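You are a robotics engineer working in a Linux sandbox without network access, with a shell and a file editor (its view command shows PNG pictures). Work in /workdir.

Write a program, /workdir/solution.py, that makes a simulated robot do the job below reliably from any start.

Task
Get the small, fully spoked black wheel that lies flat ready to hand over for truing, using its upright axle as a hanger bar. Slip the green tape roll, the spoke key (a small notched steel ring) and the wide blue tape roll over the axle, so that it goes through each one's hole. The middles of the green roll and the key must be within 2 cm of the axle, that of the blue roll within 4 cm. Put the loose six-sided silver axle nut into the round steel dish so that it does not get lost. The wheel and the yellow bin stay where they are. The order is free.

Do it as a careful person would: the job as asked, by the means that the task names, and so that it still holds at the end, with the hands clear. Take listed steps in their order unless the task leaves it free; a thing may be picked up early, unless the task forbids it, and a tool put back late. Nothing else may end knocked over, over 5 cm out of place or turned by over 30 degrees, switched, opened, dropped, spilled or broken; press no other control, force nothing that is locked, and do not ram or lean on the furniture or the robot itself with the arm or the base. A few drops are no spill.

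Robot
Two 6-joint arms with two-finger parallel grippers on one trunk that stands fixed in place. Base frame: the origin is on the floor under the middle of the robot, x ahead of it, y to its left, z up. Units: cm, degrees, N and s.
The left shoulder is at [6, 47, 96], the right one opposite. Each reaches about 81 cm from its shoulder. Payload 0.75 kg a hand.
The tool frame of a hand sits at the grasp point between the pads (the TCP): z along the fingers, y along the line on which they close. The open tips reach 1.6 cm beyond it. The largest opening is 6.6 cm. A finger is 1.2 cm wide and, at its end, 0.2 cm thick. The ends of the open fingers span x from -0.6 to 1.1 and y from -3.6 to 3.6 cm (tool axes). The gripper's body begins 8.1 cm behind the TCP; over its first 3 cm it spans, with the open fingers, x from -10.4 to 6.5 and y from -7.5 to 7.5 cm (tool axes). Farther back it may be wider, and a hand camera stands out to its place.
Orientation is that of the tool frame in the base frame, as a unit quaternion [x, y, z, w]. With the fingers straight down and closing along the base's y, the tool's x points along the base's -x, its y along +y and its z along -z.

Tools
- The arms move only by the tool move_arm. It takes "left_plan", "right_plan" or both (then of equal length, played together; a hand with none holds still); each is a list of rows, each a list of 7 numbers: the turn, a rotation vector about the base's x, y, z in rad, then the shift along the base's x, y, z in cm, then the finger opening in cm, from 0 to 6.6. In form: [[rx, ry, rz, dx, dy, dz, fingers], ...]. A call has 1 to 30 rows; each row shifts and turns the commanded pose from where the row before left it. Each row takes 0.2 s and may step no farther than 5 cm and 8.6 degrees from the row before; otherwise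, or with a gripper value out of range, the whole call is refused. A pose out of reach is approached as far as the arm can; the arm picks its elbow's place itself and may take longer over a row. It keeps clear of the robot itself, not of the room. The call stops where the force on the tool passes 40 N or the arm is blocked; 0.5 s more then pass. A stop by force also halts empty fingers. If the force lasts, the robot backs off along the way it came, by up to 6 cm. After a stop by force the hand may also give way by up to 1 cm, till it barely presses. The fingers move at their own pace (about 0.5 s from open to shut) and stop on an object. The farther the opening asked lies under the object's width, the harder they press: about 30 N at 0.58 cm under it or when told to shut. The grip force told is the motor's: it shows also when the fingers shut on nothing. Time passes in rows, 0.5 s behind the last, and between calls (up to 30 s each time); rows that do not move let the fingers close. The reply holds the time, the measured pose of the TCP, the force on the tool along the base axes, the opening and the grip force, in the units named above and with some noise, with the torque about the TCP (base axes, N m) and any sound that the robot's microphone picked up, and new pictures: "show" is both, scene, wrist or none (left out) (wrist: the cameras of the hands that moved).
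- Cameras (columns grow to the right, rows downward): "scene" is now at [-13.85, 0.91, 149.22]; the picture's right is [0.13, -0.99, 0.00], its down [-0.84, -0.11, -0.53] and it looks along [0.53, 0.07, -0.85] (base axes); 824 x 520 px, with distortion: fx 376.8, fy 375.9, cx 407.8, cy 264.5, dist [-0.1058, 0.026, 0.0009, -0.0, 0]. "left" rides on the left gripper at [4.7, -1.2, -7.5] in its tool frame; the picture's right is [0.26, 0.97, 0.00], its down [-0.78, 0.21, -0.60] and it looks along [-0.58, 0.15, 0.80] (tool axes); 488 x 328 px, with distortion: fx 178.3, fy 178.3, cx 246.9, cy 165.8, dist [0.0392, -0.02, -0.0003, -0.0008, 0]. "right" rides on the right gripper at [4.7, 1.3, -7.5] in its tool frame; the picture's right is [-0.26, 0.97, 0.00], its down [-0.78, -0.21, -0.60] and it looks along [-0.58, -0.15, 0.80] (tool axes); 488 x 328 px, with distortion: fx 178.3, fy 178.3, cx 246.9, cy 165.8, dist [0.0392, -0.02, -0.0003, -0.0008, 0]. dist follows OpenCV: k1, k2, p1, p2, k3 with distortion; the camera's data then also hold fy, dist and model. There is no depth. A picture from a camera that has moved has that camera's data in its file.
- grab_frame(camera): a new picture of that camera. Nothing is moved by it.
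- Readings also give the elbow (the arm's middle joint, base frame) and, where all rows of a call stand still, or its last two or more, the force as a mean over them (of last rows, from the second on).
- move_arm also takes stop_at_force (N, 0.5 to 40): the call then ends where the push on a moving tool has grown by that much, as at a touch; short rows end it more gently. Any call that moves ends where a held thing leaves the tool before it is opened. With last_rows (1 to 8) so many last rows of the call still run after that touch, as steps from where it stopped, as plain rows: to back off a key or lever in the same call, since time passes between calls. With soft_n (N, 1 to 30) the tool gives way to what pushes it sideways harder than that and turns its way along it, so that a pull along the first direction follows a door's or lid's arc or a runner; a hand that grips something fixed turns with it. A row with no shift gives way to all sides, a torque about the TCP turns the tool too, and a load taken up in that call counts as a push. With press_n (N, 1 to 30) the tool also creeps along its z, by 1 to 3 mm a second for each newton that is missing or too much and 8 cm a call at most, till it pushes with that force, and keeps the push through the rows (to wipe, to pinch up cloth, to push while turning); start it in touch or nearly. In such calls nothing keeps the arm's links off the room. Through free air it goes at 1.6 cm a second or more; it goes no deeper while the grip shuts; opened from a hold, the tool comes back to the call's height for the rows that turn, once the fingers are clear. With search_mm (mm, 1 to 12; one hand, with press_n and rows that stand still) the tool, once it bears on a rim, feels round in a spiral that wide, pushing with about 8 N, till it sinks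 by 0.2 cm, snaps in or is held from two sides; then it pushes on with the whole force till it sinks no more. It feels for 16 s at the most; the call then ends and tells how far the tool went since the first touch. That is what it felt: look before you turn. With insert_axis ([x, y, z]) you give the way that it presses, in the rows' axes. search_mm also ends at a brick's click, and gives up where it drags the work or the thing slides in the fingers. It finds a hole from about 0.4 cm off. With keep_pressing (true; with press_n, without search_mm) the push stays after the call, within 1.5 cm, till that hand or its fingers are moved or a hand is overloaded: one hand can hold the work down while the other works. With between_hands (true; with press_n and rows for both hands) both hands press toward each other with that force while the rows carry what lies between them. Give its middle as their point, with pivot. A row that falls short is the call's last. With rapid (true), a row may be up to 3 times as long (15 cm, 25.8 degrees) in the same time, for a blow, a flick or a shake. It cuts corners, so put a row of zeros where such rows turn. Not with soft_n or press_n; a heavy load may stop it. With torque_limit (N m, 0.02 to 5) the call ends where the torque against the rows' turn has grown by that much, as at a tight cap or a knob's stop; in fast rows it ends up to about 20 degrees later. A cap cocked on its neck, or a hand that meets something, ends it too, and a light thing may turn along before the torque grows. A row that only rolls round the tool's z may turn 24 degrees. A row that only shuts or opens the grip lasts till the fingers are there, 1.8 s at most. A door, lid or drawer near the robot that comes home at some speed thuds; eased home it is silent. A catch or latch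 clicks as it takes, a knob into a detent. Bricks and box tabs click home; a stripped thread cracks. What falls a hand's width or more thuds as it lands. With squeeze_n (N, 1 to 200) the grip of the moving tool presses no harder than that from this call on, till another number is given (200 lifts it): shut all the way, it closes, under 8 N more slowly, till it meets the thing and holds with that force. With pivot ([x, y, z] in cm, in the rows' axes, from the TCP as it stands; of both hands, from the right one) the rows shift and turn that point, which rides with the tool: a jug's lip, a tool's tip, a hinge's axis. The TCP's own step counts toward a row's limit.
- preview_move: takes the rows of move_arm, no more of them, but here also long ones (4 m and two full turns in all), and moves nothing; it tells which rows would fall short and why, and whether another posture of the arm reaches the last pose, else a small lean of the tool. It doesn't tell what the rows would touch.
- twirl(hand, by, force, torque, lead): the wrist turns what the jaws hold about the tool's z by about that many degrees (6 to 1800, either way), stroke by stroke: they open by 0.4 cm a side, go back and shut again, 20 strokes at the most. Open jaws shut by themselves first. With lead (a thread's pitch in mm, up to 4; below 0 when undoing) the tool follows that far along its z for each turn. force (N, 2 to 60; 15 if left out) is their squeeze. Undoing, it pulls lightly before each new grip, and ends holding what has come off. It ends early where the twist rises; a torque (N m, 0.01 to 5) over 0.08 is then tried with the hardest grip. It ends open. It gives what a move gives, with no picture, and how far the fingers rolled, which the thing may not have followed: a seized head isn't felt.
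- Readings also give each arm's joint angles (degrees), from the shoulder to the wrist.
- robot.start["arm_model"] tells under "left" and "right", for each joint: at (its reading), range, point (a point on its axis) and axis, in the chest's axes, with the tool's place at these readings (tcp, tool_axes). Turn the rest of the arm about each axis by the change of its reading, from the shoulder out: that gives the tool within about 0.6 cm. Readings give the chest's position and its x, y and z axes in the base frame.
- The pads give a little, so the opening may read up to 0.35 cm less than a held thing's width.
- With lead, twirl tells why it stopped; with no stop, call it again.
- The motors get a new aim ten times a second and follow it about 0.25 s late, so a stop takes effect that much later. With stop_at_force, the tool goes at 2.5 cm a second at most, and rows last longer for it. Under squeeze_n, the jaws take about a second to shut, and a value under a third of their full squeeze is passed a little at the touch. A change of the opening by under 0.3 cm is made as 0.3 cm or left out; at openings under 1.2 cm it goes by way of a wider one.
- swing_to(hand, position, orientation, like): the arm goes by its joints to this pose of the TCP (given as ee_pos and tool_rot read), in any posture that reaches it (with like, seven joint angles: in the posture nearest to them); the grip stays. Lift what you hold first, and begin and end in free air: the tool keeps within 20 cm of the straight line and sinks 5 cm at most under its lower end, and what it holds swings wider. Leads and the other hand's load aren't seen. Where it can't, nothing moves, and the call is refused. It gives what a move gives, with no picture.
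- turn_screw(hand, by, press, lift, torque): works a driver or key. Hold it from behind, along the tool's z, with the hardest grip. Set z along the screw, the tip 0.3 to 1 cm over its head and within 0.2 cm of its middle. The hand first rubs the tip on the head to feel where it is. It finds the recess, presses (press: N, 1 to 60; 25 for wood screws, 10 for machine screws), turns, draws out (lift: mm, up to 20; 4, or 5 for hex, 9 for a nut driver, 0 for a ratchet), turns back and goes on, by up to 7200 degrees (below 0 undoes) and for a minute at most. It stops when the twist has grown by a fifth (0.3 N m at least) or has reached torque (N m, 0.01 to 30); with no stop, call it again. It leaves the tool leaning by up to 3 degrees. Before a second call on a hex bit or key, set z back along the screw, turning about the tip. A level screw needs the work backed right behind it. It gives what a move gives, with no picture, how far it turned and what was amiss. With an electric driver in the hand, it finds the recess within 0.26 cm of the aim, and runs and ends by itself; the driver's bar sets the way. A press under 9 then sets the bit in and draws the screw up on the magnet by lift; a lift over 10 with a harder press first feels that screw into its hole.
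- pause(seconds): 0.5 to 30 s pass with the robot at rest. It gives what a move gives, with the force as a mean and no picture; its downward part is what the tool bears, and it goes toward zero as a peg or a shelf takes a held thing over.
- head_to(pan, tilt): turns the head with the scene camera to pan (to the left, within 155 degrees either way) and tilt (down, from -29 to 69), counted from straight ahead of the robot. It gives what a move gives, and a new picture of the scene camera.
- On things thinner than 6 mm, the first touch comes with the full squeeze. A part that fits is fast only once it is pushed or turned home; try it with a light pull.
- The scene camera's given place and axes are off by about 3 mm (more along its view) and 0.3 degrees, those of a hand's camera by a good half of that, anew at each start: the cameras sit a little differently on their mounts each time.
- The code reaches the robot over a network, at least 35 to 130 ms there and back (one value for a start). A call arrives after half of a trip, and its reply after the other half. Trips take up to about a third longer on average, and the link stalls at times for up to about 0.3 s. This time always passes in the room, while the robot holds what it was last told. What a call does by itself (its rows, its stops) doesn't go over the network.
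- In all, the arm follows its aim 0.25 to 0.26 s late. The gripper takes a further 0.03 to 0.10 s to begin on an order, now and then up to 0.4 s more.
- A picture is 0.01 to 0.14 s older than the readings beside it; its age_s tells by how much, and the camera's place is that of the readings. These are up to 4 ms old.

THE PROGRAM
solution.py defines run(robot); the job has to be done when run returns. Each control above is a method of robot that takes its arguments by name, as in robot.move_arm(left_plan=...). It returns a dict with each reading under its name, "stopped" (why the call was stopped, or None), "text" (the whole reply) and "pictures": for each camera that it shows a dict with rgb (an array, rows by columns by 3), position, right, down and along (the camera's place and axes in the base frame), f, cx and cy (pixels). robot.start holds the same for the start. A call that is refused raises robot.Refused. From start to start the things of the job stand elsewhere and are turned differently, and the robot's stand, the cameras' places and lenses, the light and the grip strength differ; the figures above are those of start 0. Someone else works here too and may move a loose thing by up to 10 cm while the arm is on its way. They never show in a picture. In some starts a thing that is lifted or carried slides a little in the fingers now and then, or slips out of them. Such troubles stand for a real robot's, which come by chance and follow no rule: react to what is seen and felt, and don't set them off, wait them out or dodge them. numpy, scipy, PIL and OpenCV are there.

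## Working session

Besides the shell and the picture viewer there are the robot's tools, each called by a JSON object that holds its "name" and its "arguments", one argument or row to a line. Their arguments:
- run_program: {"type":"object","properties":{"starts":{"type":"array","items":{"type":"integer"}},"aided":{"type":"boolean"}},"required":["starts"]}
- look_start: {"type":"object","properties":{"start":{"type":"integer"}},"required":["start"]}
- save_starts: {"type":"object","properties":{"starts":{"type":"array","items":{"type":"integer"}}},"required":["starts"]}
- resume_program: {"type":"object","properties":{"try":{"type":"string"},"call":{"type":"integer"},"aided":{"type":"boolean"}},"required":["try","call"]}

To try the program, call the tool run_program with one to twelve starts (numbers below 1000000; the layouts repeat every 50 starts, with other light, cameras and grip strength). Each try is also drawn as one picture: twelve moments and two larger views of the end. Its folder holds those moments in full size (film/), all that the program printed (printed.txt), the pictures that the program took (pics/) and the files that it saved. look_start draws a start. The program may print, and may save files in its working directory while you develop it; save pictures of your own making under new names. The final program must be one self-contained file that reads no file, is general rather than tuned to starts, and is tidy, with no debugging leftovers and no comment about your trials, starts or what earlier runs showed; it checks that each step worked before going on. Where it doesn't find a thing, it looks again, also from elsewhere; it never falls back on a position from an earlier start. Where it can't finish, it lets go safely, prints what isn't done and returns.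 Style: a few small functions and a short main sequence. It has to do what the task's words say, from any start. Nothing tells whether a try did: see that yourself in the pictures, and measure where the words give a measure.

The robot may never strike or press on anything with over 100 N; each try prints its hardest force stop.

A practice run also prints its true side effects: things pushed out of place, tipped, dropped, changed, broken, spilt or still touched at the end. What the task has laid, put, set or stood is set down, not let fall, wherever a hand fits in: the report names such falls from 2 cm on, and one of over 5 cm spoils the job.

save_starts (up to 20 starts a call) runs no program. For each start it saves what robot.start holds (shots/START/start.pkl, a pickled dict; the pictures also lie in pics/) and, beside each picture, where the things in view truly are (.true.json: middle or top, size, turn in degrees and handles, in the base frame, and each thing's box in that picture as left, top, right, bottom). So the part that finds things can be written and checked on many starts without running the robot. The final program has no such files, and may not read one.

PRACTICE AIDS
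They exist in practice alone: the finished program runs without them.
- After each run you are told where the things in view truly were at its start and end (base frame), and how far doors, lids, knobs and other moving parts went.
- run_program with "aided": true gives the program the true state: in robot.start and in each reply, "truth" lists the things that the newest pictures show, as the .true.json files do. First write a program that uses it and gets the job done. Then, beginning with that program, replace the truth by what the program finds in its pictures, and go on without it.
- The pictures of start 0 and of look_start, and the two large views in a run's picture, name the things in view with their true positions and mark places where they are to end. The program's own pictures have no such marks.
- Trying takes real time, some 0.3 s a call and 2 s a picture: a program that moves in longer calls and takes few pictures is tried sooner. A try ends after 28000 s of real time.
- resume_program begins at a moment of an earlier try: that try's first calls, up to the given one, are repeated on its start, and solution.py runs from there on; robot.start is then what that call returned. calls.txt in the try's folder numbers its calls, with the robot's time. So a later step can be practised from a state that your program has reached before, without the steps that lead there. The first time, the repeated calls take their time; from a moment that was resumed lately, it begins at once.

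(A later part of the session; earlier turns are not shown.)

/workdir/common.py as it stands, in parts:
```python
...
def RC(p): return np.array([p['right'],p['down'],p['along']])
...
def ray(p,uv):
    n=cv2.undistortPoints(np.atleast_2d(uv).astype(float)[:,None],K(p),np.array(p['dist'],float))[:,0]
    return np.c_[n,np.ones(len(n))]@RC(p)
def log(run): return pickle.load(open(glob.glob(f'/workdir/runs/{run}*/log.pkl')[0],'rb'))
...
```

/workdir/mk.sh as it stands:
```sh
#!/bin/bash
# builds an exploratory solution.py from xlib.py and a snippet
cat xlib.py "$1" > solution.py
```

View /workdir/v/a.png

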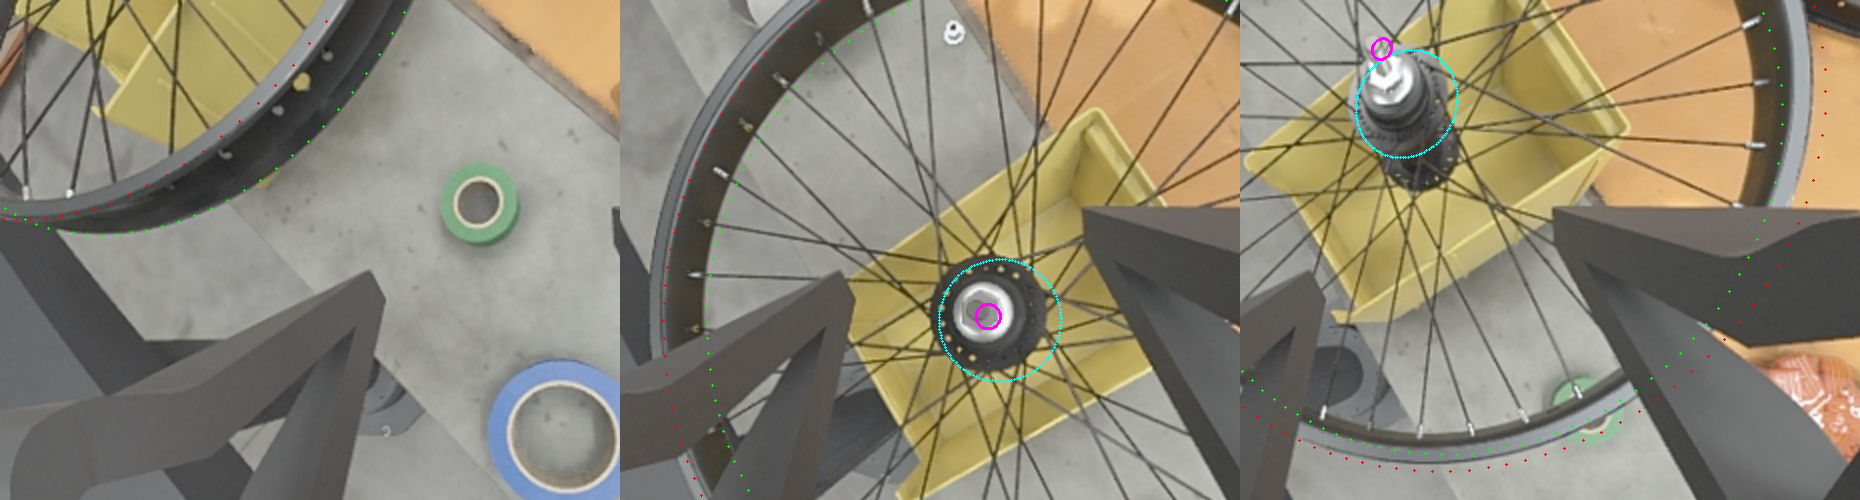

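View /workdir/v/b.png

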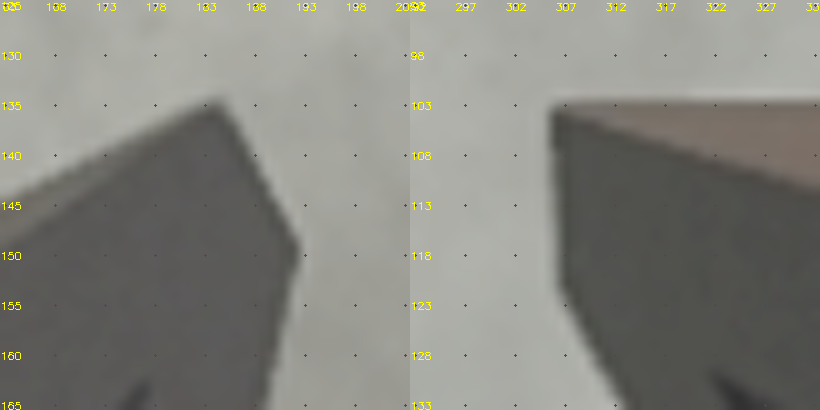

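```bash
cd /workdir
python3 - <<'E'
from common import *
from scipy.optimize import least_squares
np.set_printoptions(suppress=True,precision=2,linewidth=200)
L=log('004'); r=L[9][1]; p=r['pictures']['right']; R=Rot.from_quat(r['right_tool_rot']); t=np.array(r['right_ee_pos'])
c=R.inv().apply(p['position']-t)
d=R.inv().apply(ray(p,[(184.7,134.2),(305.5,103),(192.6,149.3),(306.2,121.5)]))
for a,b in((0,1),(2,3)):
    s=least_squares(lambda x:np.r_[c+d[a]*x[0]-(c+d[b]*x[1])-[0,-x[2],0],x[2]-6.6],[10,10,6.6]); print(c+d[a]*s.x[0],c+d[b]*s.x[1],s.fun)
print(R.inv().apply(RC(p)))
E
mkdir -p src; cat > src/10_arm.py <<'E'
import cv2
import numpy as np
from scipy.ndimage import map_coordinates
from scipy.optimize import least_squares
from scipy.spatial.transform import Rotation as Rot

LEDGE = 78.0
OPEN = 6.6
UP = np.array([0.0, 0.0, 1.0])
SIDE = {"right": 1, "left": -1}
JOINT_LOW = np.array([-175, -104, 2, -175, -105, -175.0])
JOINT_HIGH = np.array([175, 70, 178, 175, 126, 175.0])
UPPER_ARM, ARM_KINK, FOREARM, HAND = 30.59, 11.23, 30.0, 20.0


class Trouble(Exception):
    """A step did not work and has to be begun again."""


def turn(axis, degrees):
    c, s = np.cos(np.radians(degrees)), np.sin(np.radians(degrees))
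    i, j = (axis + 1) % 3, (axis + 2) % 3
    m = np.eye(3)
    m[i, i], m[i, j], m[j, i], m[j, j] = c, -s, s, c
    return m


def slanted(heading, slant):
    """Tool axes for fingers that point along a heading, slanted from straight down, camera on top."""
    return turn(2, heading) @ turn(1, 180 - slant) @ turn(2, 180)


def level(heading):
    return turn(2, heading)[:, 0]


def shoulder(side):
    return np.array([6.0, -47.0 * side, 96.0])


def forward(side, q):
    """TCP and tool axes for six joint angles."""
    waist = turn(2, side * q[0])
    fore = waist @ turn(1, q[1] + q[2] - 90)
    axes = fore @ turn(0, side * q[3]) @ turn(1, q[4]) @ turn(0, side * q[5]) @ turn(1, 90)
    elbow = shoulder(side) + UPPER_ARM * (waist @ turn(1, q[1] + ARM_KINK))[:, 2]
    return elbow + FOREARM * fore[:, 0] + HAND * axes[:, 2], axes


def inverse(side, tcp, axes, like=None):
    """Joint angles for a pose (elbow up, wrist bent down or nearest to `like`), or None out of reach."""
    wrist = tcp - HAND * axes[:, 2] - shoulder(side)
    span = np.linalg.norm(wrist)
    if not 5 < span < UPPER_ARM + FOREARM - 0.1:
        return None
    waist = np.degrees(np.arctan2(wrist[1], wrist[0]))
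    rise = np.degrees(np.arcsin(wrist[2] / span))
    above, below = (np.degrees(np.arccos((a * a + span * span - b * b) / (2 * a * span)))
                    for a, b in ((UPPER_ARM, FOREARM), (FOREARM, UPPER_ARM)))
    lift = 90 - rise - above - ARM_KINK
    m = (turn(2, waist) @ turn(1, below - rise)).T @ axes @ turn(1, -90)
    a, b, c = np.degrees([np.arctan2(m[1, 0], -m[2, 0]), np.arccos(np.clip(m[0, 0], -1, 1)),
                          np.arctan2(m[0, 1], m[0, 2])])
    ways = [np.array([side * waist, lift, 90 - lift - rise + below, side * (a + flip), bend, side * (c + flip)])
            for flip, bend in ((0, b), (180, -b))]
    ways = [(q + 180) % 360 - 180 for q in ways]
    return ways[0] if like is None else min(ways, key=lambda q: np.abs(q - like).sum())


def between(a, b, share):
    spin = Rot.from_matrix(b[1] @ a[1].T).as_rotvec()
    return a[0] + share * (b[0] - a[0]), Rot.from_rotvec(share * spin).as_matrix() @ a[1]


def steps(a, b, cm, degrees):
    """Poses along the straight way from pose a to pose b."""
    angle = np.degrees(Rot.from_matrix(b[1] @ a[1].T).magnitude())
    n = int(max(1, np.ceil(np.linalg.norm(b[0] - a[0]) / cm), np.ceil(angle / degrees)))
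    return [between(a, b, (i + 1) / n) for i in range(n)]


class Arm:
    """One arm. Its poses are true ones: the joint readings plus the errors that the pictures show."""

    def __init__(self, robot, hand):
        self.robot, self.hand, self.side = robot, hand, SIDE[hand]
        self.error = np.zeros(6)
        self.lag = np.zeros((2, 6))
        self.way = np.ones(6)
        self.opening = OPEN
        self.read(robot.start)
        self.command = self.reading

    def read(self, reply):
        self.reply = reply
        self.reading = (np.array(reply[self.hand + "_ee_pos"]),
                        Rot.from_quat(reply[self.hand + "_tool_rot"]).as_matrix())
        self.q = inverse(self.side, *self.reading, like=np.delete(reply[self.hand + "_joint angles"], 2))
        self.width = reply[self.hand + "_width"]

    def pose(self):
        return forward(self.side, self.q + self.error)

    def trail(self, q, way):
        """How far each joint stays behind its command while it turns this way."""
        tcp, axes = forward(self.side, q)
        reach = np.linalg.norm((tcp - 0.7 * HAND * axes[:, 2] - shoulder(self.side))[:2])
        rising = np.array([-0.1, 0.3, 0.0, -0.2, -0.2, -0.3]) + self.lag[0]
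        falling = np.array([0.1, 0.4 + 0.043 * reach, 0.8, 0.2, 0.2, 0.1]) + self.lag[1]
        return np.where(way > 0, rising, falling)

    def play(self, commands, rest, **options):
        rows, last = [], self.command
        for command in commands:
            for pose in steps(last, command, 4.9, 8.4):
                rows.append([*Rot.from_matrix(pose[1] @ last[1].T).as_rotvec(), *(pose[0] - last[0]), self.opening])
                last = pose
        rows = np.array(rows + [[0, 0, 0, 0, 0, 0, self.opening]] * rest, float).tolist()
        self.command = last
        for i in range(0, len(rows), 30):
            self.read(self.robot.move_arm(**{self.hand + "_plan": rows[i:i + 30]}, **options))
            if self.reply["stopped"]:
                self.command = self.reading
                raise Trouble(f"{self.hand} arm stopped: {self.reply['stopped']}")

    def follow(self, poses, pace, rest=2):
        """Go through the poses in straight lines, commanding each joint ahead by its friction."""
        q, last, commands = self.q, self.pose(), []
        gone = np.zeros(6)
        for goal in poses:
            for pose in steps(last, goal, pace, 2 * pace):
                wanted = inverse(self.side, *pose, like=q + self.error)
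                if wanted is None:
                    raise Trouble(f"{self.hand} arm cannot reach {pose[0].round()}")
                step = wanted - self.error - q
                way = np.where(np.abs(step) > 0.03, np.sign(step), self.way)
                gone = np.where(way == self.way, gone, 0) + np.abs(step)
                q, self.way = q + step, way
                commands.append(forward(self.side, q - self.trail(q, way)))
            last = goal
        self.play(commands, rest)
        self.lag[(self.way < 0).astype(int), range(6)] += np.clip(self.q - q, -0.5, 0.5) * 0.6
        return q, gone

    def swing(self, tcp, axes):
        q = inverse(self.side, tcp, axes) - self.error
        self.command = forward(self.side, q)
        self.read(self.robot.swing_to(hand=self.hand, position=self.command[0].tolist(),
                                      orientation=Rot.from_matrix(self.command[1]).as_quat().tolist(),
                                      like=np.insert(q, 2, 0).tolist()))
E
cat > x4.py <<'E'
import pickle
LOG=[]
def run(robot):
    T={t['name']:np.array(t['centre']) for t in robot.start['truth']}
    rng=np.random.default_rng(1)
    def go(a,p,R,pace=3):
        q0=a.q.copy(); q,gone=a.follow([(np.array(p,float),R)],pace)
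        LOG.append(('go',dict(hand=a.hand,q0=q0,want=q,q=a.q.copy(),cmd=inverse(a.side,*a.command,like=a.q),way=a.way.copy(),gone=gone,pace=pace,err=a.pose()[0]-p,F=a.reply[a.hand+'_ft_force'])))
    def pic(a,tag):
        r=robot.grab_frame(camera=a.hand); LOG.append(('pic',dict(tag=tag,hand=a.hand,q=a.q.copy(),reading=a.reading,width=a.width,way=a.way.copy(),pic=r['pictures'][a.hand],truth=r['truth'])))
    try:
        A={h:Arm(robot,h) for h in SIDE}
        for h,a in A.items():
            a.play(steps(a.command,(np.array([27,-52.*a.side,114]),turn(1,180)),4,8),1)
        r=robot.head_to(pan=0,tilt=48); LOG.append(('scene',dict(pic=r['pictures']['scene'],truth=r['truth'])))
        T.update({t['name']:np.array(t['centre']) for t in r['truth']})
        W=T['small laced wheel']
        for h,a in A.items():
            s=a.side; R=slanted(60*s,40)
            a.swing(np.array([W[0]-3,W[1]-38*s,108]),R)
            go(a,[W[0]-3,W[1]-38*s,97],R); pic(a,'survey')
            go(a,[W[0]-2,W[1]-30*s,90],R); pic(a,'survey')
            for n in (('masking tape','insulating tape','spoke key') if s>0 else ('front axle nut','steel parts dish')):
                if n not in T: continue
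                o=T[n].copy(); az=60*s; R=slanted(az,40)
                while np.linalg.norm((o-W)[:2])<26: o=o-level(az)
                if s<0: o[2]=84
                go(a,[*a.pose()[0][:2],90],R)
                go(a,[o[0],o[1],90],R); pic(a,n)
                z=84 if s>0 else 86
                go(a,[o[0],o[1],z],R,1.5); pic(a,n)
                for k in range(4): go(a,np.array([o[0],o[1],z+.5])+rng.uniform(-.5,.5,3),R,.5)
            R=slanted(70*s,42)
            go(a,[*a.pose()[0][:2],90],R)
            go(a,[W[0]-6,W[1]-34*s,93],R); go(a,[W[0]-6,W[1]-34*s,108],R)
            go(a,[W[0]-3,W[1]-10*s,108],R); pic(a,'wheel')
            if s>0:
                go(a,[W[0]-1,W[1]-3*s,105],R,1.5); pic(a,'wheel')
                go(a,[W[0],W[1],104],R,1); pic(a,'wheel')
                for k in range(6): go(a,np.array([W[0],W[1],104.5])+rng.uniform(-.5,.5,3),R,.5)
                pic(a,'wheel')
            go(a,[W[0]-6,W[1]-38*s,110],R)
    finally:
        pickle.dump(LOG,open('log.pkl','wb'))
E
cat src/10_arm.py x4.py > solution.py
```

```text
[ 1.21 -3.18  1.49] [1.23 3.42 1.5 ] [-0.02  0.   -0.01 -0.  ]
[ 0.19 -3.2   1.51] [0.22 3.4  1.53] [-0.03  0.   -0.02 -0.  ]
[[-0.26  0.97 -0.  ]
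 [-0.78 -0.2  -0.6 ]
 [-0.58 -0.15  0.8 ]]
```

{"name": "run_program", "arguments": {
  "starts": [2,16],
  "aided": true
}}

```text
start 2: the program ran to its end; ended at 106 s after 81 calls; force stops 0; side effects: none; picture: runs/006_start2/film.png
truly, at the start (base frame, cm): front axle nut middle [60.3, 43.9, 78.4], turned 148.0 degrees; steel parts dish middle [44.7, 41.0, 80.1], turned 56.0 degrees; insulating tape middle [43.8, -18.6, 78.9], turned 162.0 degrees; small laced wheel middle [50.0, -5.0, 92.8], turned -90.0 degrees; spoke key middle [56.9, -26.1, 78.4], turned -43.0 degrees; masking tape middle [46.0, -41.7, 79.2], turned -106.0 degrees; parts bin middle [50.0, -5.0, 84.2], turned -90.0 degrees
truly, at the end (base frame, cm): front axle nut middle [60.3, 43.9, 78.4], turned 148.0 degrees; steel parts dish middle [44.7, 41.0, 80.1], turned 56.0 degrees; insulating tape middle [43.8, -18.6, 78.9], turned 162.0 degrees; small laced wheel middle [50.0, -5.0, 92.8], turned -90.0 degrees; spoke key middle [56.9, -26.1, 78.4], turned -43.0 degrees; masking tape middle [46.0, -41.7, 79.2], turned -106.0 degrees; reflector bag middle [68.3, -41.4, 81.1], turned -90.0 degrees; spanner middle [48.0, -70.0, 78.4], turned -8.0 degrees

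start 16: the program ran to its end; ended at 110 s after 81 calls; force stops 0; side effects: none; picture: runs/006_start16/film.png
truly, at the start (base frame, cm): front axle nut middle [49.2, 6.3, 78.4], turned 47.0 degrees; steel parts dish middle [41.4, 37.8, 80.1], turned -81.0 degrees; insulating tape middle [41.4, -32.2, 78.9], turned -71.0 degrees; small laced wheel middle [45.0, -5.0, 92.8], turned -90.0 degrees; spoke key middle [45.9, -42.7, 78.4], turned -117.0 degrees; masking tape middle [45.0, -53.4, 79.2], turned -90.0 degrees; parts bin middle [45.0, -5.0, 84.2], turned -90.0 degrees
truly, at the end (base frame, cm): front axle nut middle [49.2, 6.3, 78.4], turned 47.0 degrees; steel parts dish middle [41.4, 37.8, 80.1], turned -81.0 degrees; insulating tape middle [41.4, -32.2, 78.9], turned -71.0 degrees; small laced wheel middle [45.0, -5.0, 92.8], turned -90.0 degrees; spoke key middle [45.9, -42.7, 78.4], turned -117.0 degrees; masking tape middle [45.0, -53.4, 79.2], turned -90.0 degrees; reflector bag middle [63.2, -41.4, 81.1], turned -90.0 degrees; spanner middle [43.0, -70.0, 78.4], turned -8.0 degrees
```

```bash
cd /workdir; python3 - <<'E'
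from common import *
np.set_printoptions(suppress=True,precision=2,linewidth=200)
L=log('006_start2')
for t,d in L:
    if t=='go' and d['hand']=='right': print(d['pace'],'dq',(d['want']-d['q0']).round(1),'miss',(d['q']-d['want']),'q-cmd',(d['q']-d['cmd']).round(1),'err',d['err'],int(np.linalg.norm(d['F'])))
E
```

```text
3 dq [  0.2   5.4  14.7   6.5 -15.8 -14.8] miss [-0.2  -0.02 -0.48 -0.48  0.58  0.44] q-cmd [-0.3  0.3 -0.5 -0.7  0.8  0.5] err [ 0.01 -0.17  0.19] 6
3 dq [ 13.3   7.7   5.6   9.7 -17.2  -3.8] miss [ 0.11 -0.06 -0.18 -0.46 -0.2   0.36] q-cmd [-0.1  0.2 -0.5 -0.9  0.3  0.7] err [ 0.09 -0.02  0.06] 5
3 dq [-0.1  0.2 -0.   0.4  0.3 -0.3] miss [ 0.06 -0.06  0.   -0.02  0.1   0.13] q-cmd [ 0.2  0.2 -0.4 -0.8 -0.1  0.7] err [-0.04  0.06  0.04] 3
3 dq [-11.3  -2.4   3.6  -1.1   6.2  -8.6] miss [-0.04 -0.11  0.48 -0.   -0.01 -0.71] q-cmd [ 0.1  1.8  0.1  0.2 -0.1 -0.1] err [-0.27  0.02 -0.16] 14
1.5 dq [  0.    8.6   2.    9.2  -5.9 -12.4] miss [-0.05  0.06 -0.03  0.52  0.02 -0.46] q-cmd [ 0.1  0.3 -0.1 -0.3  0.4 -0.1] err [0.1  0.01 0.04] 4
0.5 dq [ 0.8 -0.4  0.1 -0.4 -0.4  1. ] miss [-0.17  0.38  0.18  0.26 -0.16 -0.65] q-cmd [-0.3  2.3  0.1  0.5  0.2 -0.9] err [-0.1  -0.11 -0.31] 14
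0.5 dq [-0.8 -0.1 -1.5 -1.7  1.2  1.6] miss [ 0.13 -0.06 -0.36 -0.8  -0.04  0.71] q-cmd [ 0.2  2.1  0.4 -0.4 -0.2  0.1] err [ 0.1  -0.03  0.08] 9
0.5 dq [-0.  -0.3  0.6  0.8  0.  -0.5] miss [-0.1  -0.01 -0.06  0.07  0.01  0.13] q-cmd [ 0.1  2.1 -0.1 -0.4 -0.2  0.2] err [ 0.06 -0.07  0.04] 14
0.5 dq [ 0.4 -1.1  2.   0.9 -0.6 -1.1] miss [ 0.21 -0.05 -0.09 -0.02 -0.24  0.47] q-cmd [-0.1  2.  -0.1 -0.5  0.1  0.6] err [0.09 0.07 0.04] 14
3 dq [-0.1 -7.6 -2.5 -8.5  5.6 11.8] miss [-0.03 -0.09 -0.03 -0.59  0.15  0.56] q-cmd [ 0.1  1.9  0.6 -0.5 -0.   0.3] err [-0.1  -0.07 -0.01] 9
3 dq [ 24.6 -11.4  15.6   9.7 -17.7   9.1] miss [-0.38  0.07 -0.06  0.49  0.11 -0.29] q-cmd [-0.5  1.8 -0.2  0.   0.3 -0.3] err [ 0.16 -0.13  0.05] 12
1.5 dq [  0.4  10.9   3.   24.2  -3.7 -27.8] miss [ 0.03 -0.05 -0.26 -0.33 -0.03 -0.19] q-cmd [-0.3  0.2 -0.4 -0.5  0.2  0.2] err [0.14 0.04 0.11] 7
0.5 dq [ 0.7 -0.7  0.4 -0.3 -0.3  1.6] miss [ 0.15 -0.06  0.18  0.08 -0.15  0.15] q-cmd [-0.2  1.7 -0.1 -0.2  0.  -0. ] err [-0.12  0.01 -0.05] 13
0.5 dq [-1.6 -0.2 -0.1 -1.6  0.9  0.1] miss [ 0.17 -0.1  -0.14 -0.15 -0.18  0.32] q-cmd [ 0.3  1.6  0.4 -0.3 -0.3  0.2] err [0.08 0.07 0.09] 8
0.5 dq [ 0.2 -0.9  0.5 -0.8  0.   1.1] miss [ 0.28  0.15 -0.01  0.05  0.01 -0.09] q-cmd [ 0.   1.8 -0.2 -0.2 -0.2  0. ] err [-0.1   0.15 -0.08] 10
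0.5 dq [ 0.2 -0.4 -0.3 -1.  -0.2  1.5] miss [ 0.13 -0.1  -0.   -0.07 -0.25  0.42] q-cmd [ 0.   1.6  0.5 -0.3 -0.1  0.5] err [0.02 0.01 0.03] 7
3 dq [ -0.1  -8.9  -2.7 -20.5   3.7  23. ] miss [-0.03  0.01  0.2   0.2  -0.41 -0.41] q-cmd [ 0.2  1.7  0.7 -0.1 -0.6 -0.1] err [ 0.02 -0.11 -0.1 ] 8
3 dq [ -8.9  24.2 -35.5 -13.1  12.4   9.5] miss [ 0.09 -0.09  0.31 -0.02 -0.09 -0.1 ] q-cmd [ 0.3  0.1  0.9 -0.2 -0.5 -0. ] err [-0.16  0.04 -0.1 ] 12
1.5 dq [ -0.1   7.    2.1   9.1  -5.3 -11.7] miss [-0.13  0.12 -0.15 -0.41  0.31  0.23] q-cmd [ 0.1  0.3 -0.3 -0.8  0.3  0.6] err [-0.03 -0.08 -0.07] 5
0.5 dq [ 0.4 -0.1 -1.2 -1.1  0.3  1.9] miss [-0.03 -0.21 -0.35 -0.85  0.4   0.86] q-cmd [-0.   2.1  0.4 -1.  -0.1  0.9] err [ 0.06 -0.03  0.26] 8
0.5 dq [-0.6 -1.4  2.2  1.  -0.1 -1.6] miss [ 0.16  0.14  0.36  0.41 -0.06 -0.08] q-cmd [ 0.3  2.3  0.1 -0.2  0.1  0.4] err [-0.23  0.15 -0.25] 16
0.5 dq [-0.3  0.6 -0.9 -0.2 -0.  -0.3] miss [ 0.14 -0.04  0.19  0.46 -0.45 -0.07] q-cmd [ 0.4  0.2  0.8 -0.  -0.3  0.3] err [ 0.03  0.07 -0.01] 13
0.5 dq [ 0.5  0.1 -1.1 -1.3  0.5  1.6] miss [ 0.06  0.02  0.1   0.21 -0.42 -0.47] q-cmd [ 0.   0.2  0.8 -0.  -0.7 -0.2] err [ 0.06 -0.02 -0.05] 13
3 dq [-2.2 -2.4 -6.7 -6.2 13.9  0.7] miss [ 0.04  0.02  0.09 -0.01 -0.25 -0.12] q-cmd [ 0.4  2.4  0.8 -0.1 -0.7 -0.1] err [ 0.02 -0.01 -0.07] 9
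3 dq [-12.1 -19.   22.6  -0.    5.8 -11.1] miss [ 0.17 -0.05  0.13  0.11  0.14  0.02] q-cmd [ 0.5  1.8  0.1  0.  -0.5  0.4] err [-0.12  0.17 -0.  ] 15
3 dq [ -0.2 -10.1 -18.5  -9.1  19.7  22.5] miss [-0.1  -0.25  0.29  0.01 -0.06 -0.07] q-cmd [ 0.4  1.6  1.1 -0.  -0.6 -0.1] err [-0.11 -0.05  0.  ] 7
3 dq [ 36.   14.6 -18.3 -10.2 -19.2  33.2] miss [ 0.11 -0.06 -0.26 -0.54  0.35  0.35] q-cmd [ 0.1  0.2  0.7 -0.6  0.2  0.3] err [-0.06 -0.03  0.1 ] 15
1.5 dq [  6.3  11.4 -10.7  -2.7  -4.    6.1] miss [-0.07 -0.09  0.18 -0.13 -0.1  -0.11] q-cmd [-0.   0.1  1.  -0.4 -0.1  0. ] err [ 0.04 -0.11 -0.04] 18
1 dq [ 2.3  5.9 -7.6 -1.7  0.5  3.4] miss [-0.03  0.08 -0.29 -0.06  0.61  0.16] q-cmd [-0.   0.2  0.6 -0.5  0.   0.2] err [-0.07 -0.04  0.01] 20
0.5 dq [ 0.4 -0.9  0.8 -0.3 -0.5  0.4] miss [-0.15  0.41 -0.33  0.37  0.43 -0.22] q-cmd [-0.1  2.9 -0.3 -0.1  0.4 -0.1] err [ 0.05  0.01 -0.22] 20
0.5 dq [ 0.2 -0.2 -0.7 -0.7  0.3  0.8] miss [ 0.08  0.07 -0.38 -0.26  0.54  0.33] q-cmd [ 0.   2.8  0.4 -0.5  0.2  0.3] err [-0.08  0.02  0.08] 8
0.5 dq [-0.8  0.4 -0.4  0.6  0.  -1. ] miss [-0.1   0.39 -0.48 -0.26  0.27  0.21] q-cmd [ 0.3  0.6  0.  -0.6  0.3  0.6] err [ 0.19 -0.05 -0.14] 19
0.5 dq [ 0.4 -0.2  0.3  0.1 -0.4  0.1] miss [ 0.02  0.09 -0.1  -0.04  0.02  0.28] q-cmd [-0.   2.9 -0.3 -0.6  0.3  0.5] err [ 0.02  0.03 -0.03] 25
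0.5 dq [ 0.5 -0.3  0.6 -0.2 -0.5  0.2] miss [-0.04 -0.08  0.03  0.05 -0.    0.02] q-cmd [-0.1  2.7 -0.2 -0.3  0.3  0.4] err [ 0.   -0.03  0.07] 25
0.5 dq [-1.   0.4 -0.8  0.4  0.8 -0.9] miss [-0.09  0.23 -0.27  0.07  0.28 -0.07] q-cmd [ 0.2  0.6 -0.  -0.5  0.5  0.4] err [ 0.06 -0.02 -0.08] 14
3 dq [-50.5 -30.7  33.2  15.3  28.  -45.5] miss [ 0.11 -0.15  0.82  0.21 -0.74 -0.11] q-cmd [ 0.4  0.4  0.9 -0.3 -0.4  0.3] err [-0.01  0.11 -0.3 ] 10
```

{"name": "run_program", "arguments": {
  "starts": [3,7,9,17,24,30,36,71],
  "aided": true
}}

```text
start 3: the program ran to its end; ended at 111 s after 81 calls; force stops 0; side effects: none; picture: runs/007_start3/film.png
truly, at the start (base frame, cm): front axle nut middle [53.4, 11.3, 78.4], turned -70.0 degrees; steel parts dish middle [39.1, 36.5, 80.1], turned -41.0 degrees; insulating tape middle [34.9, -47.4, 78.9], turned 111.0 degrees; small laced wheel middle [45.0, -10.0, 92.8], turned -90.0 degrees; spoke key middle [42.1, -38.3, 78.4], turned -159.0 degrees; masking tape middle [45.0, -60.3, 79.2], turned -90.0 degrees; parts bin middle [45.0, -10.0, 84.2], turned -90.0 degrees; reflector bag middle [63.2, -46.4, 81.1], turned -90.0 degrees
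truly, at the end (base frame, cm): front axle nut middle [53.4, 11.3, 78.4], turned -70.0 degrees; steel parts dish middle [39.1, 36.5, 80.1], turned -41.0 degrees; insulating tape middle [34.9, -47.4, 78.9], turned 111.0 degrees; small laced wheel middle [45.0, -10.0, 92.8], turned -90.0 degrees; spoke key middle [42.1, -38.3, 78.4], turned -159.0 degrees; masking tape middle [48.9, -67.0, 79.2], turned -91.0 degrees; reflector bag middle [63.2, -46.4, 81.1], turned -90.0 degrees; spanner middle [43.0, -75.0, 78.4], turned -8.0 degrees

start 7: the program ran to its end; ended at 108 s after 81 calls; force stops 0; side effects: none; picture: runs/007_start7/film.png
truly, at the start (base frame, cm): front axle nut middle [54.7, 49.2, 78.4], turned -178.0 degrees; steel parts dish middle [43.7, 68.7, 80.1], turned 104.0 degrees; insulating tape middle [36.0, -15.8, 78.9], turned -141.0 degrees; small laced wheel middle [45.0, 0.0, 92.8], turned -90.0 degrees; spoke key middle [52.4, -17.4, 78.4], turned 42.0 degrees; masking tape middle [40.6, -31.7, 79.2], turned 38.0 degrees; parts bin middle [45.0, 0.0, 84.2], turned -90.0 degrees
truly, at the end (base frame, cm): front axle nut middle [54.7, 49.2, 78.4], turned -178.0 degrees; steel parts dish middle [43.7, 68.7, 80.1], turned 104.0 degrees; insulating tape middle [36.0, -15.8, 78.9], turned -141.0 degrees; small laced wheel middle [45.0, 0.0, 92.8], turned -90.0 degrees; spoke key middle [52.4, -17.4, 78.4], turned 42.0 degrees; masking tape middle [40.6, -31.7, 79.2], turned 38.0 degrees; reflector bag middle [63.3, -36.4, 81.1], turned -90.0 degrees; spanner middle [43.0, -65.0, 78.4], turned -8.0 degrees

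start 9: the program ran to its end; ended at 113 s after 81 calls; force stops 0; side effects: none; picture: runs/007_start9/film.png
truly, at the start (base frame, cm): front axle nut middle [44.4, 31.5, 78.4], turned 142.0 degrees; steel parts dish middle [42.2, 52.4, 80.1], turned 120.0 degrees; insulating tape middle [32.9, -27.4, 78.9], turned 24.0 degrees; small laced wheel middle [45.0, -10.0, 92.8], turned -90.0 degrees; spoke key middle [51.0, -22.8, 78.4], turned -39.0 degrees; masking tape middle [43.1, -49.9, 79.2], turned 144.0 degrees; parts bin middle [45.0, -10.0, 84.2], turned -90.0 degrees
truly, at the end (base frame, cm): front axle nut middle [45.6, 38.0, 78.4], turned 128.0 degrees; steel parts dish middle [42.2, 52.4, 80.1], turned 120.0 degrees; insulating tape middle [32.9, -27.4, 78.9], turned 24.0 degrees; small laced wheel middle [45.0, -10.0, 92.8], turned -90.0 degrees; spoke key middle [51.0, -22.8, 78.4], turned -39.0 degrees; masking tape middle [43.1, -49.9, 79.2], turned 144.0 degrees; reflector bag middle [63.2, -46.4, 81.1], turned -90.0 degrees; spanner middle [43.0, -75.0, 78.4], turned -8.0 degrees

start 17: the program ran to its end; ended at 105 s after 81 calls; force stops 0; side effects: none; picture: runs/007_start17/film.png
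truly, at the start (base frame, cm): front axle nut middle [45.7, 29.7, 78.4], turned -105.0 degrees; steel parts dish middle [43.8, 53.6, 80.1], turned 52.0 degrees; insulating tape middle [32.9, -27.7, 78.9], turned 8.0 degrees; small laced wheel middle [40.0, -5.0, 92.8], turned -90.0 degrees; spoke key middle [39.1, -17.9, 78.4], turned 119.0 degrees; masking tape middle [31.7, -41.9, 79.2], turned -145.0 degrees; parts bin middle [40.0, -5.0, 84.2], turned -90.0 degrees
truly, at the end (base frame, cm): front axle nut middle [45.7, 29.7, 78.4], turned -105.0 degrees; steel parts dish middle [43.8, 53.6, 80.1], turned 52.0 degrees; insulating tape middle [32.9, -27.7, 78.9], turned 8.0 degrees; small laced wheel middle [40.0, -5.0, 92.8], turned -90.0 degrees; spoke key middle [39.1, -17.9, 78.4], turned 119.0 degrees; masking tape middle [31.7, -41.9, 79.2], turned -145.0 degrees; reflector bag middle [58.3, -41.4, 81.1], turned -90.0 degrees; spanner middle [38.0, -70.0, 78.4], turned -8.0 degrees

start 24: the program ran to its end; ended at 112 s after 81 calls; force stops 0; side effects: none; picture: runs/007_start24/film.png
truly, at the start (base frame, cm): front axle nut middle [50.7, 7.5, 78.4], turned -147.0 degrees; steel parts dish middle [42.8, 21.2, 80.1], turned -97.0 degrees; insulating tape middle [41.3, -40.7, 78.9], turned 20.0 degrees; small laced wheel middle [45.0, -5.0, 92.8], turned -90.0 degrees; spoke key middle [51.0, -36.2, 78.4], turned -169.0 degrees; masking tape middle [45.0, -60.4, 79.2], turned -90.0 degrees; parts bin middle [45.0, -5.0, 84.2], turned -90.0 degrees
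truly, at the end (base frame, cm): front axle nut middle [50.7, 7.5, 78.4], turned -147.0 degrees; steel parts dish middle [42.8, 21.2, 80.1], turned -97.0 degrees; insulating tape middle [41.3, -40.7, 78.9], turned 20.0 degrees; small laced wheel middle [45.0, -5.0, 92.8], turned -90.0 degrees; spoke key middle [51.0, -36.2, 78.4], turned -169.0 degrees; masking tape middle [45.0, -60.4, 79.2], turned -90.0 degrees; reflector bag middle [63.3, -41.4, 81.1], turned -90.0 degrees; spanner middle [43.0, -70.0, 78.4], turned -8.0 degrees

start 30: the program ran to its end; ended at 108 s after 81 calls; force stops 0; side effects: none; picture: runs/007_start30/film.png
truly, at the start (base frame, cm): front axle nut middle [55.4, 33.3, 78.4], turned 53.0 degrees; steel parts dish middle [45.8, 59.9, 80.1], turned -135.0 degrees; insulating tape middle [38.2, -20.1, 78.9], turned 119.0 degrees; small laced wheel middle [50.0, -5.0, 92.8], turned -90.0 degrees; spoke key middle [60.2, -16.8, 78.4], turned -92.0 degrees; masking tape middle [49.3, -42.7, 79.2], turned -82.0 degrees; parts bin middle [50.0, -5.0, 84.2], turned -90.0 degrees
truly, at the end (base frame, cm): front axle nut middle [55.4, 33.3, 78.4], turned 53.0 degrees; steel parts dish middle [45.8, 59.9, 80.1], turned -135.0 degrees; insulating tape middle [41.3, -27.9, 78.9], turned 119.0 degrees; small laced wheel middle [50.0, -5.0, 92.8], turned -90.0 degrees; spoke key middle [60.2, -16.8, 78.4], turned -92.0 degrees; masking tape middle [49.3, -42.7, 79.2], turned -82.0 degrees; reflector bag middle [68.2, -41.4, 81.1], turned -90.0 degrees; spanner middle [48.0, -70.0, 78.4], turned -8.0 degrees
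truly, parts that move: bleed button slides from 0 (shut) to 4 (open) mm: -0 at the start, -0 to -0 on the way, -0 at the end

start 36: the program ran to its end; ended at 110 s after 81 calls; force stops 0; side effects: none; picture: runs/007_start36/film.png
truly, at the start (base frame, cm): front axle nut middle [44.0, 16.1, 78.4], turned 156.0 degrees; steel parts dish middle [44.8, 26.7, 80.1], turned -88.0 degrees; insulating tape middle [36.7, -30.2, 78.9], turned 54.0 degrees; small laced wheel middle [45.0, 0.0, 92.8], turned -90.0 degrees; spoke key middle [51.9, -23.2, 78.4], turned 40.0 degrees; masking tape middle [45.0, -48.0, 79.2], turned -90.0 degrees; parts bin middle [45.0, 0.0, 84.2], turned -90.0 degrees
truly, at the end (base frame, cm): front axle nut middle [44.0, 16.1, 78.4], turned 156.0 degrees; steel parts dish middle [44.8, 26.7, 80.1], turned -88.0 degrees; insulating tape middle [36.7, -30.2, 78.9], turned 54.0 degrees; small laced wheel middle [45.0, 0.0, 92.8], turned -90.0 degrees; spoke key middle [51.9, -23.2, 78.4], turned 40.0 degrees; masking tape middle [45.0, -48.0, 79.2], turned -90.0 degrees; reflector bag middle [63.2, -36.4, 81.1], turned -90.0 degrees; spanner middle [43.0, -65.0, 78.4], turned -8.0 degrees

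start 71: the program ran to its end; ended at 108 s after 81 calls; force stops 0; side effects: none; picture: runs/007_start71/film.png
truly, at the start (base frame, cm): front axle nut middle [58.7, 34.5, 78.4], turned 124.0 degrees; steel parts dish middle [50.2, 54.0, 80.1], turned 129.0 degrees; insulating tape middle [38.5, -29.9, 78.9], turned -70.0 degrees; small laced wheel middle [50.0, -5.0, 92.8], turned -90.0 degrees; spoke key middle [47.6, -19.0, 78.4], turned -119.0 degrees; masking tape middle [53.0, -36.9, 79.2], turned -26.0 degrees; parts bin middle [50.0, -5.0, 84.2], turned -90.0 degrees
truly, at the end (base frame, cm): front axle nut middle [58.7, 34.5, 78.4], turned 124.0 degrees; steel parts dish middle [50.2, 54.0, 80.1], turned 129.0 degrees; insulating tape middle [38.5, -29.9, 78.9], turned -70.0 degrees; small laced wheel middle [50.0, -5.0, 92.8], turned -90.0 degrees; spoke key middle [47.6, -19.0, 78.4], turned -119.0 degrees; masking tape middle [53.0, -36.9, 79.2], turned -26.0 degrees; reflector bag middle [68.3, -41.4, 81.1], turned -90.0 degrees; spanner middle [48.0, -70.0, 78.4], turned -8.0 degrees
```

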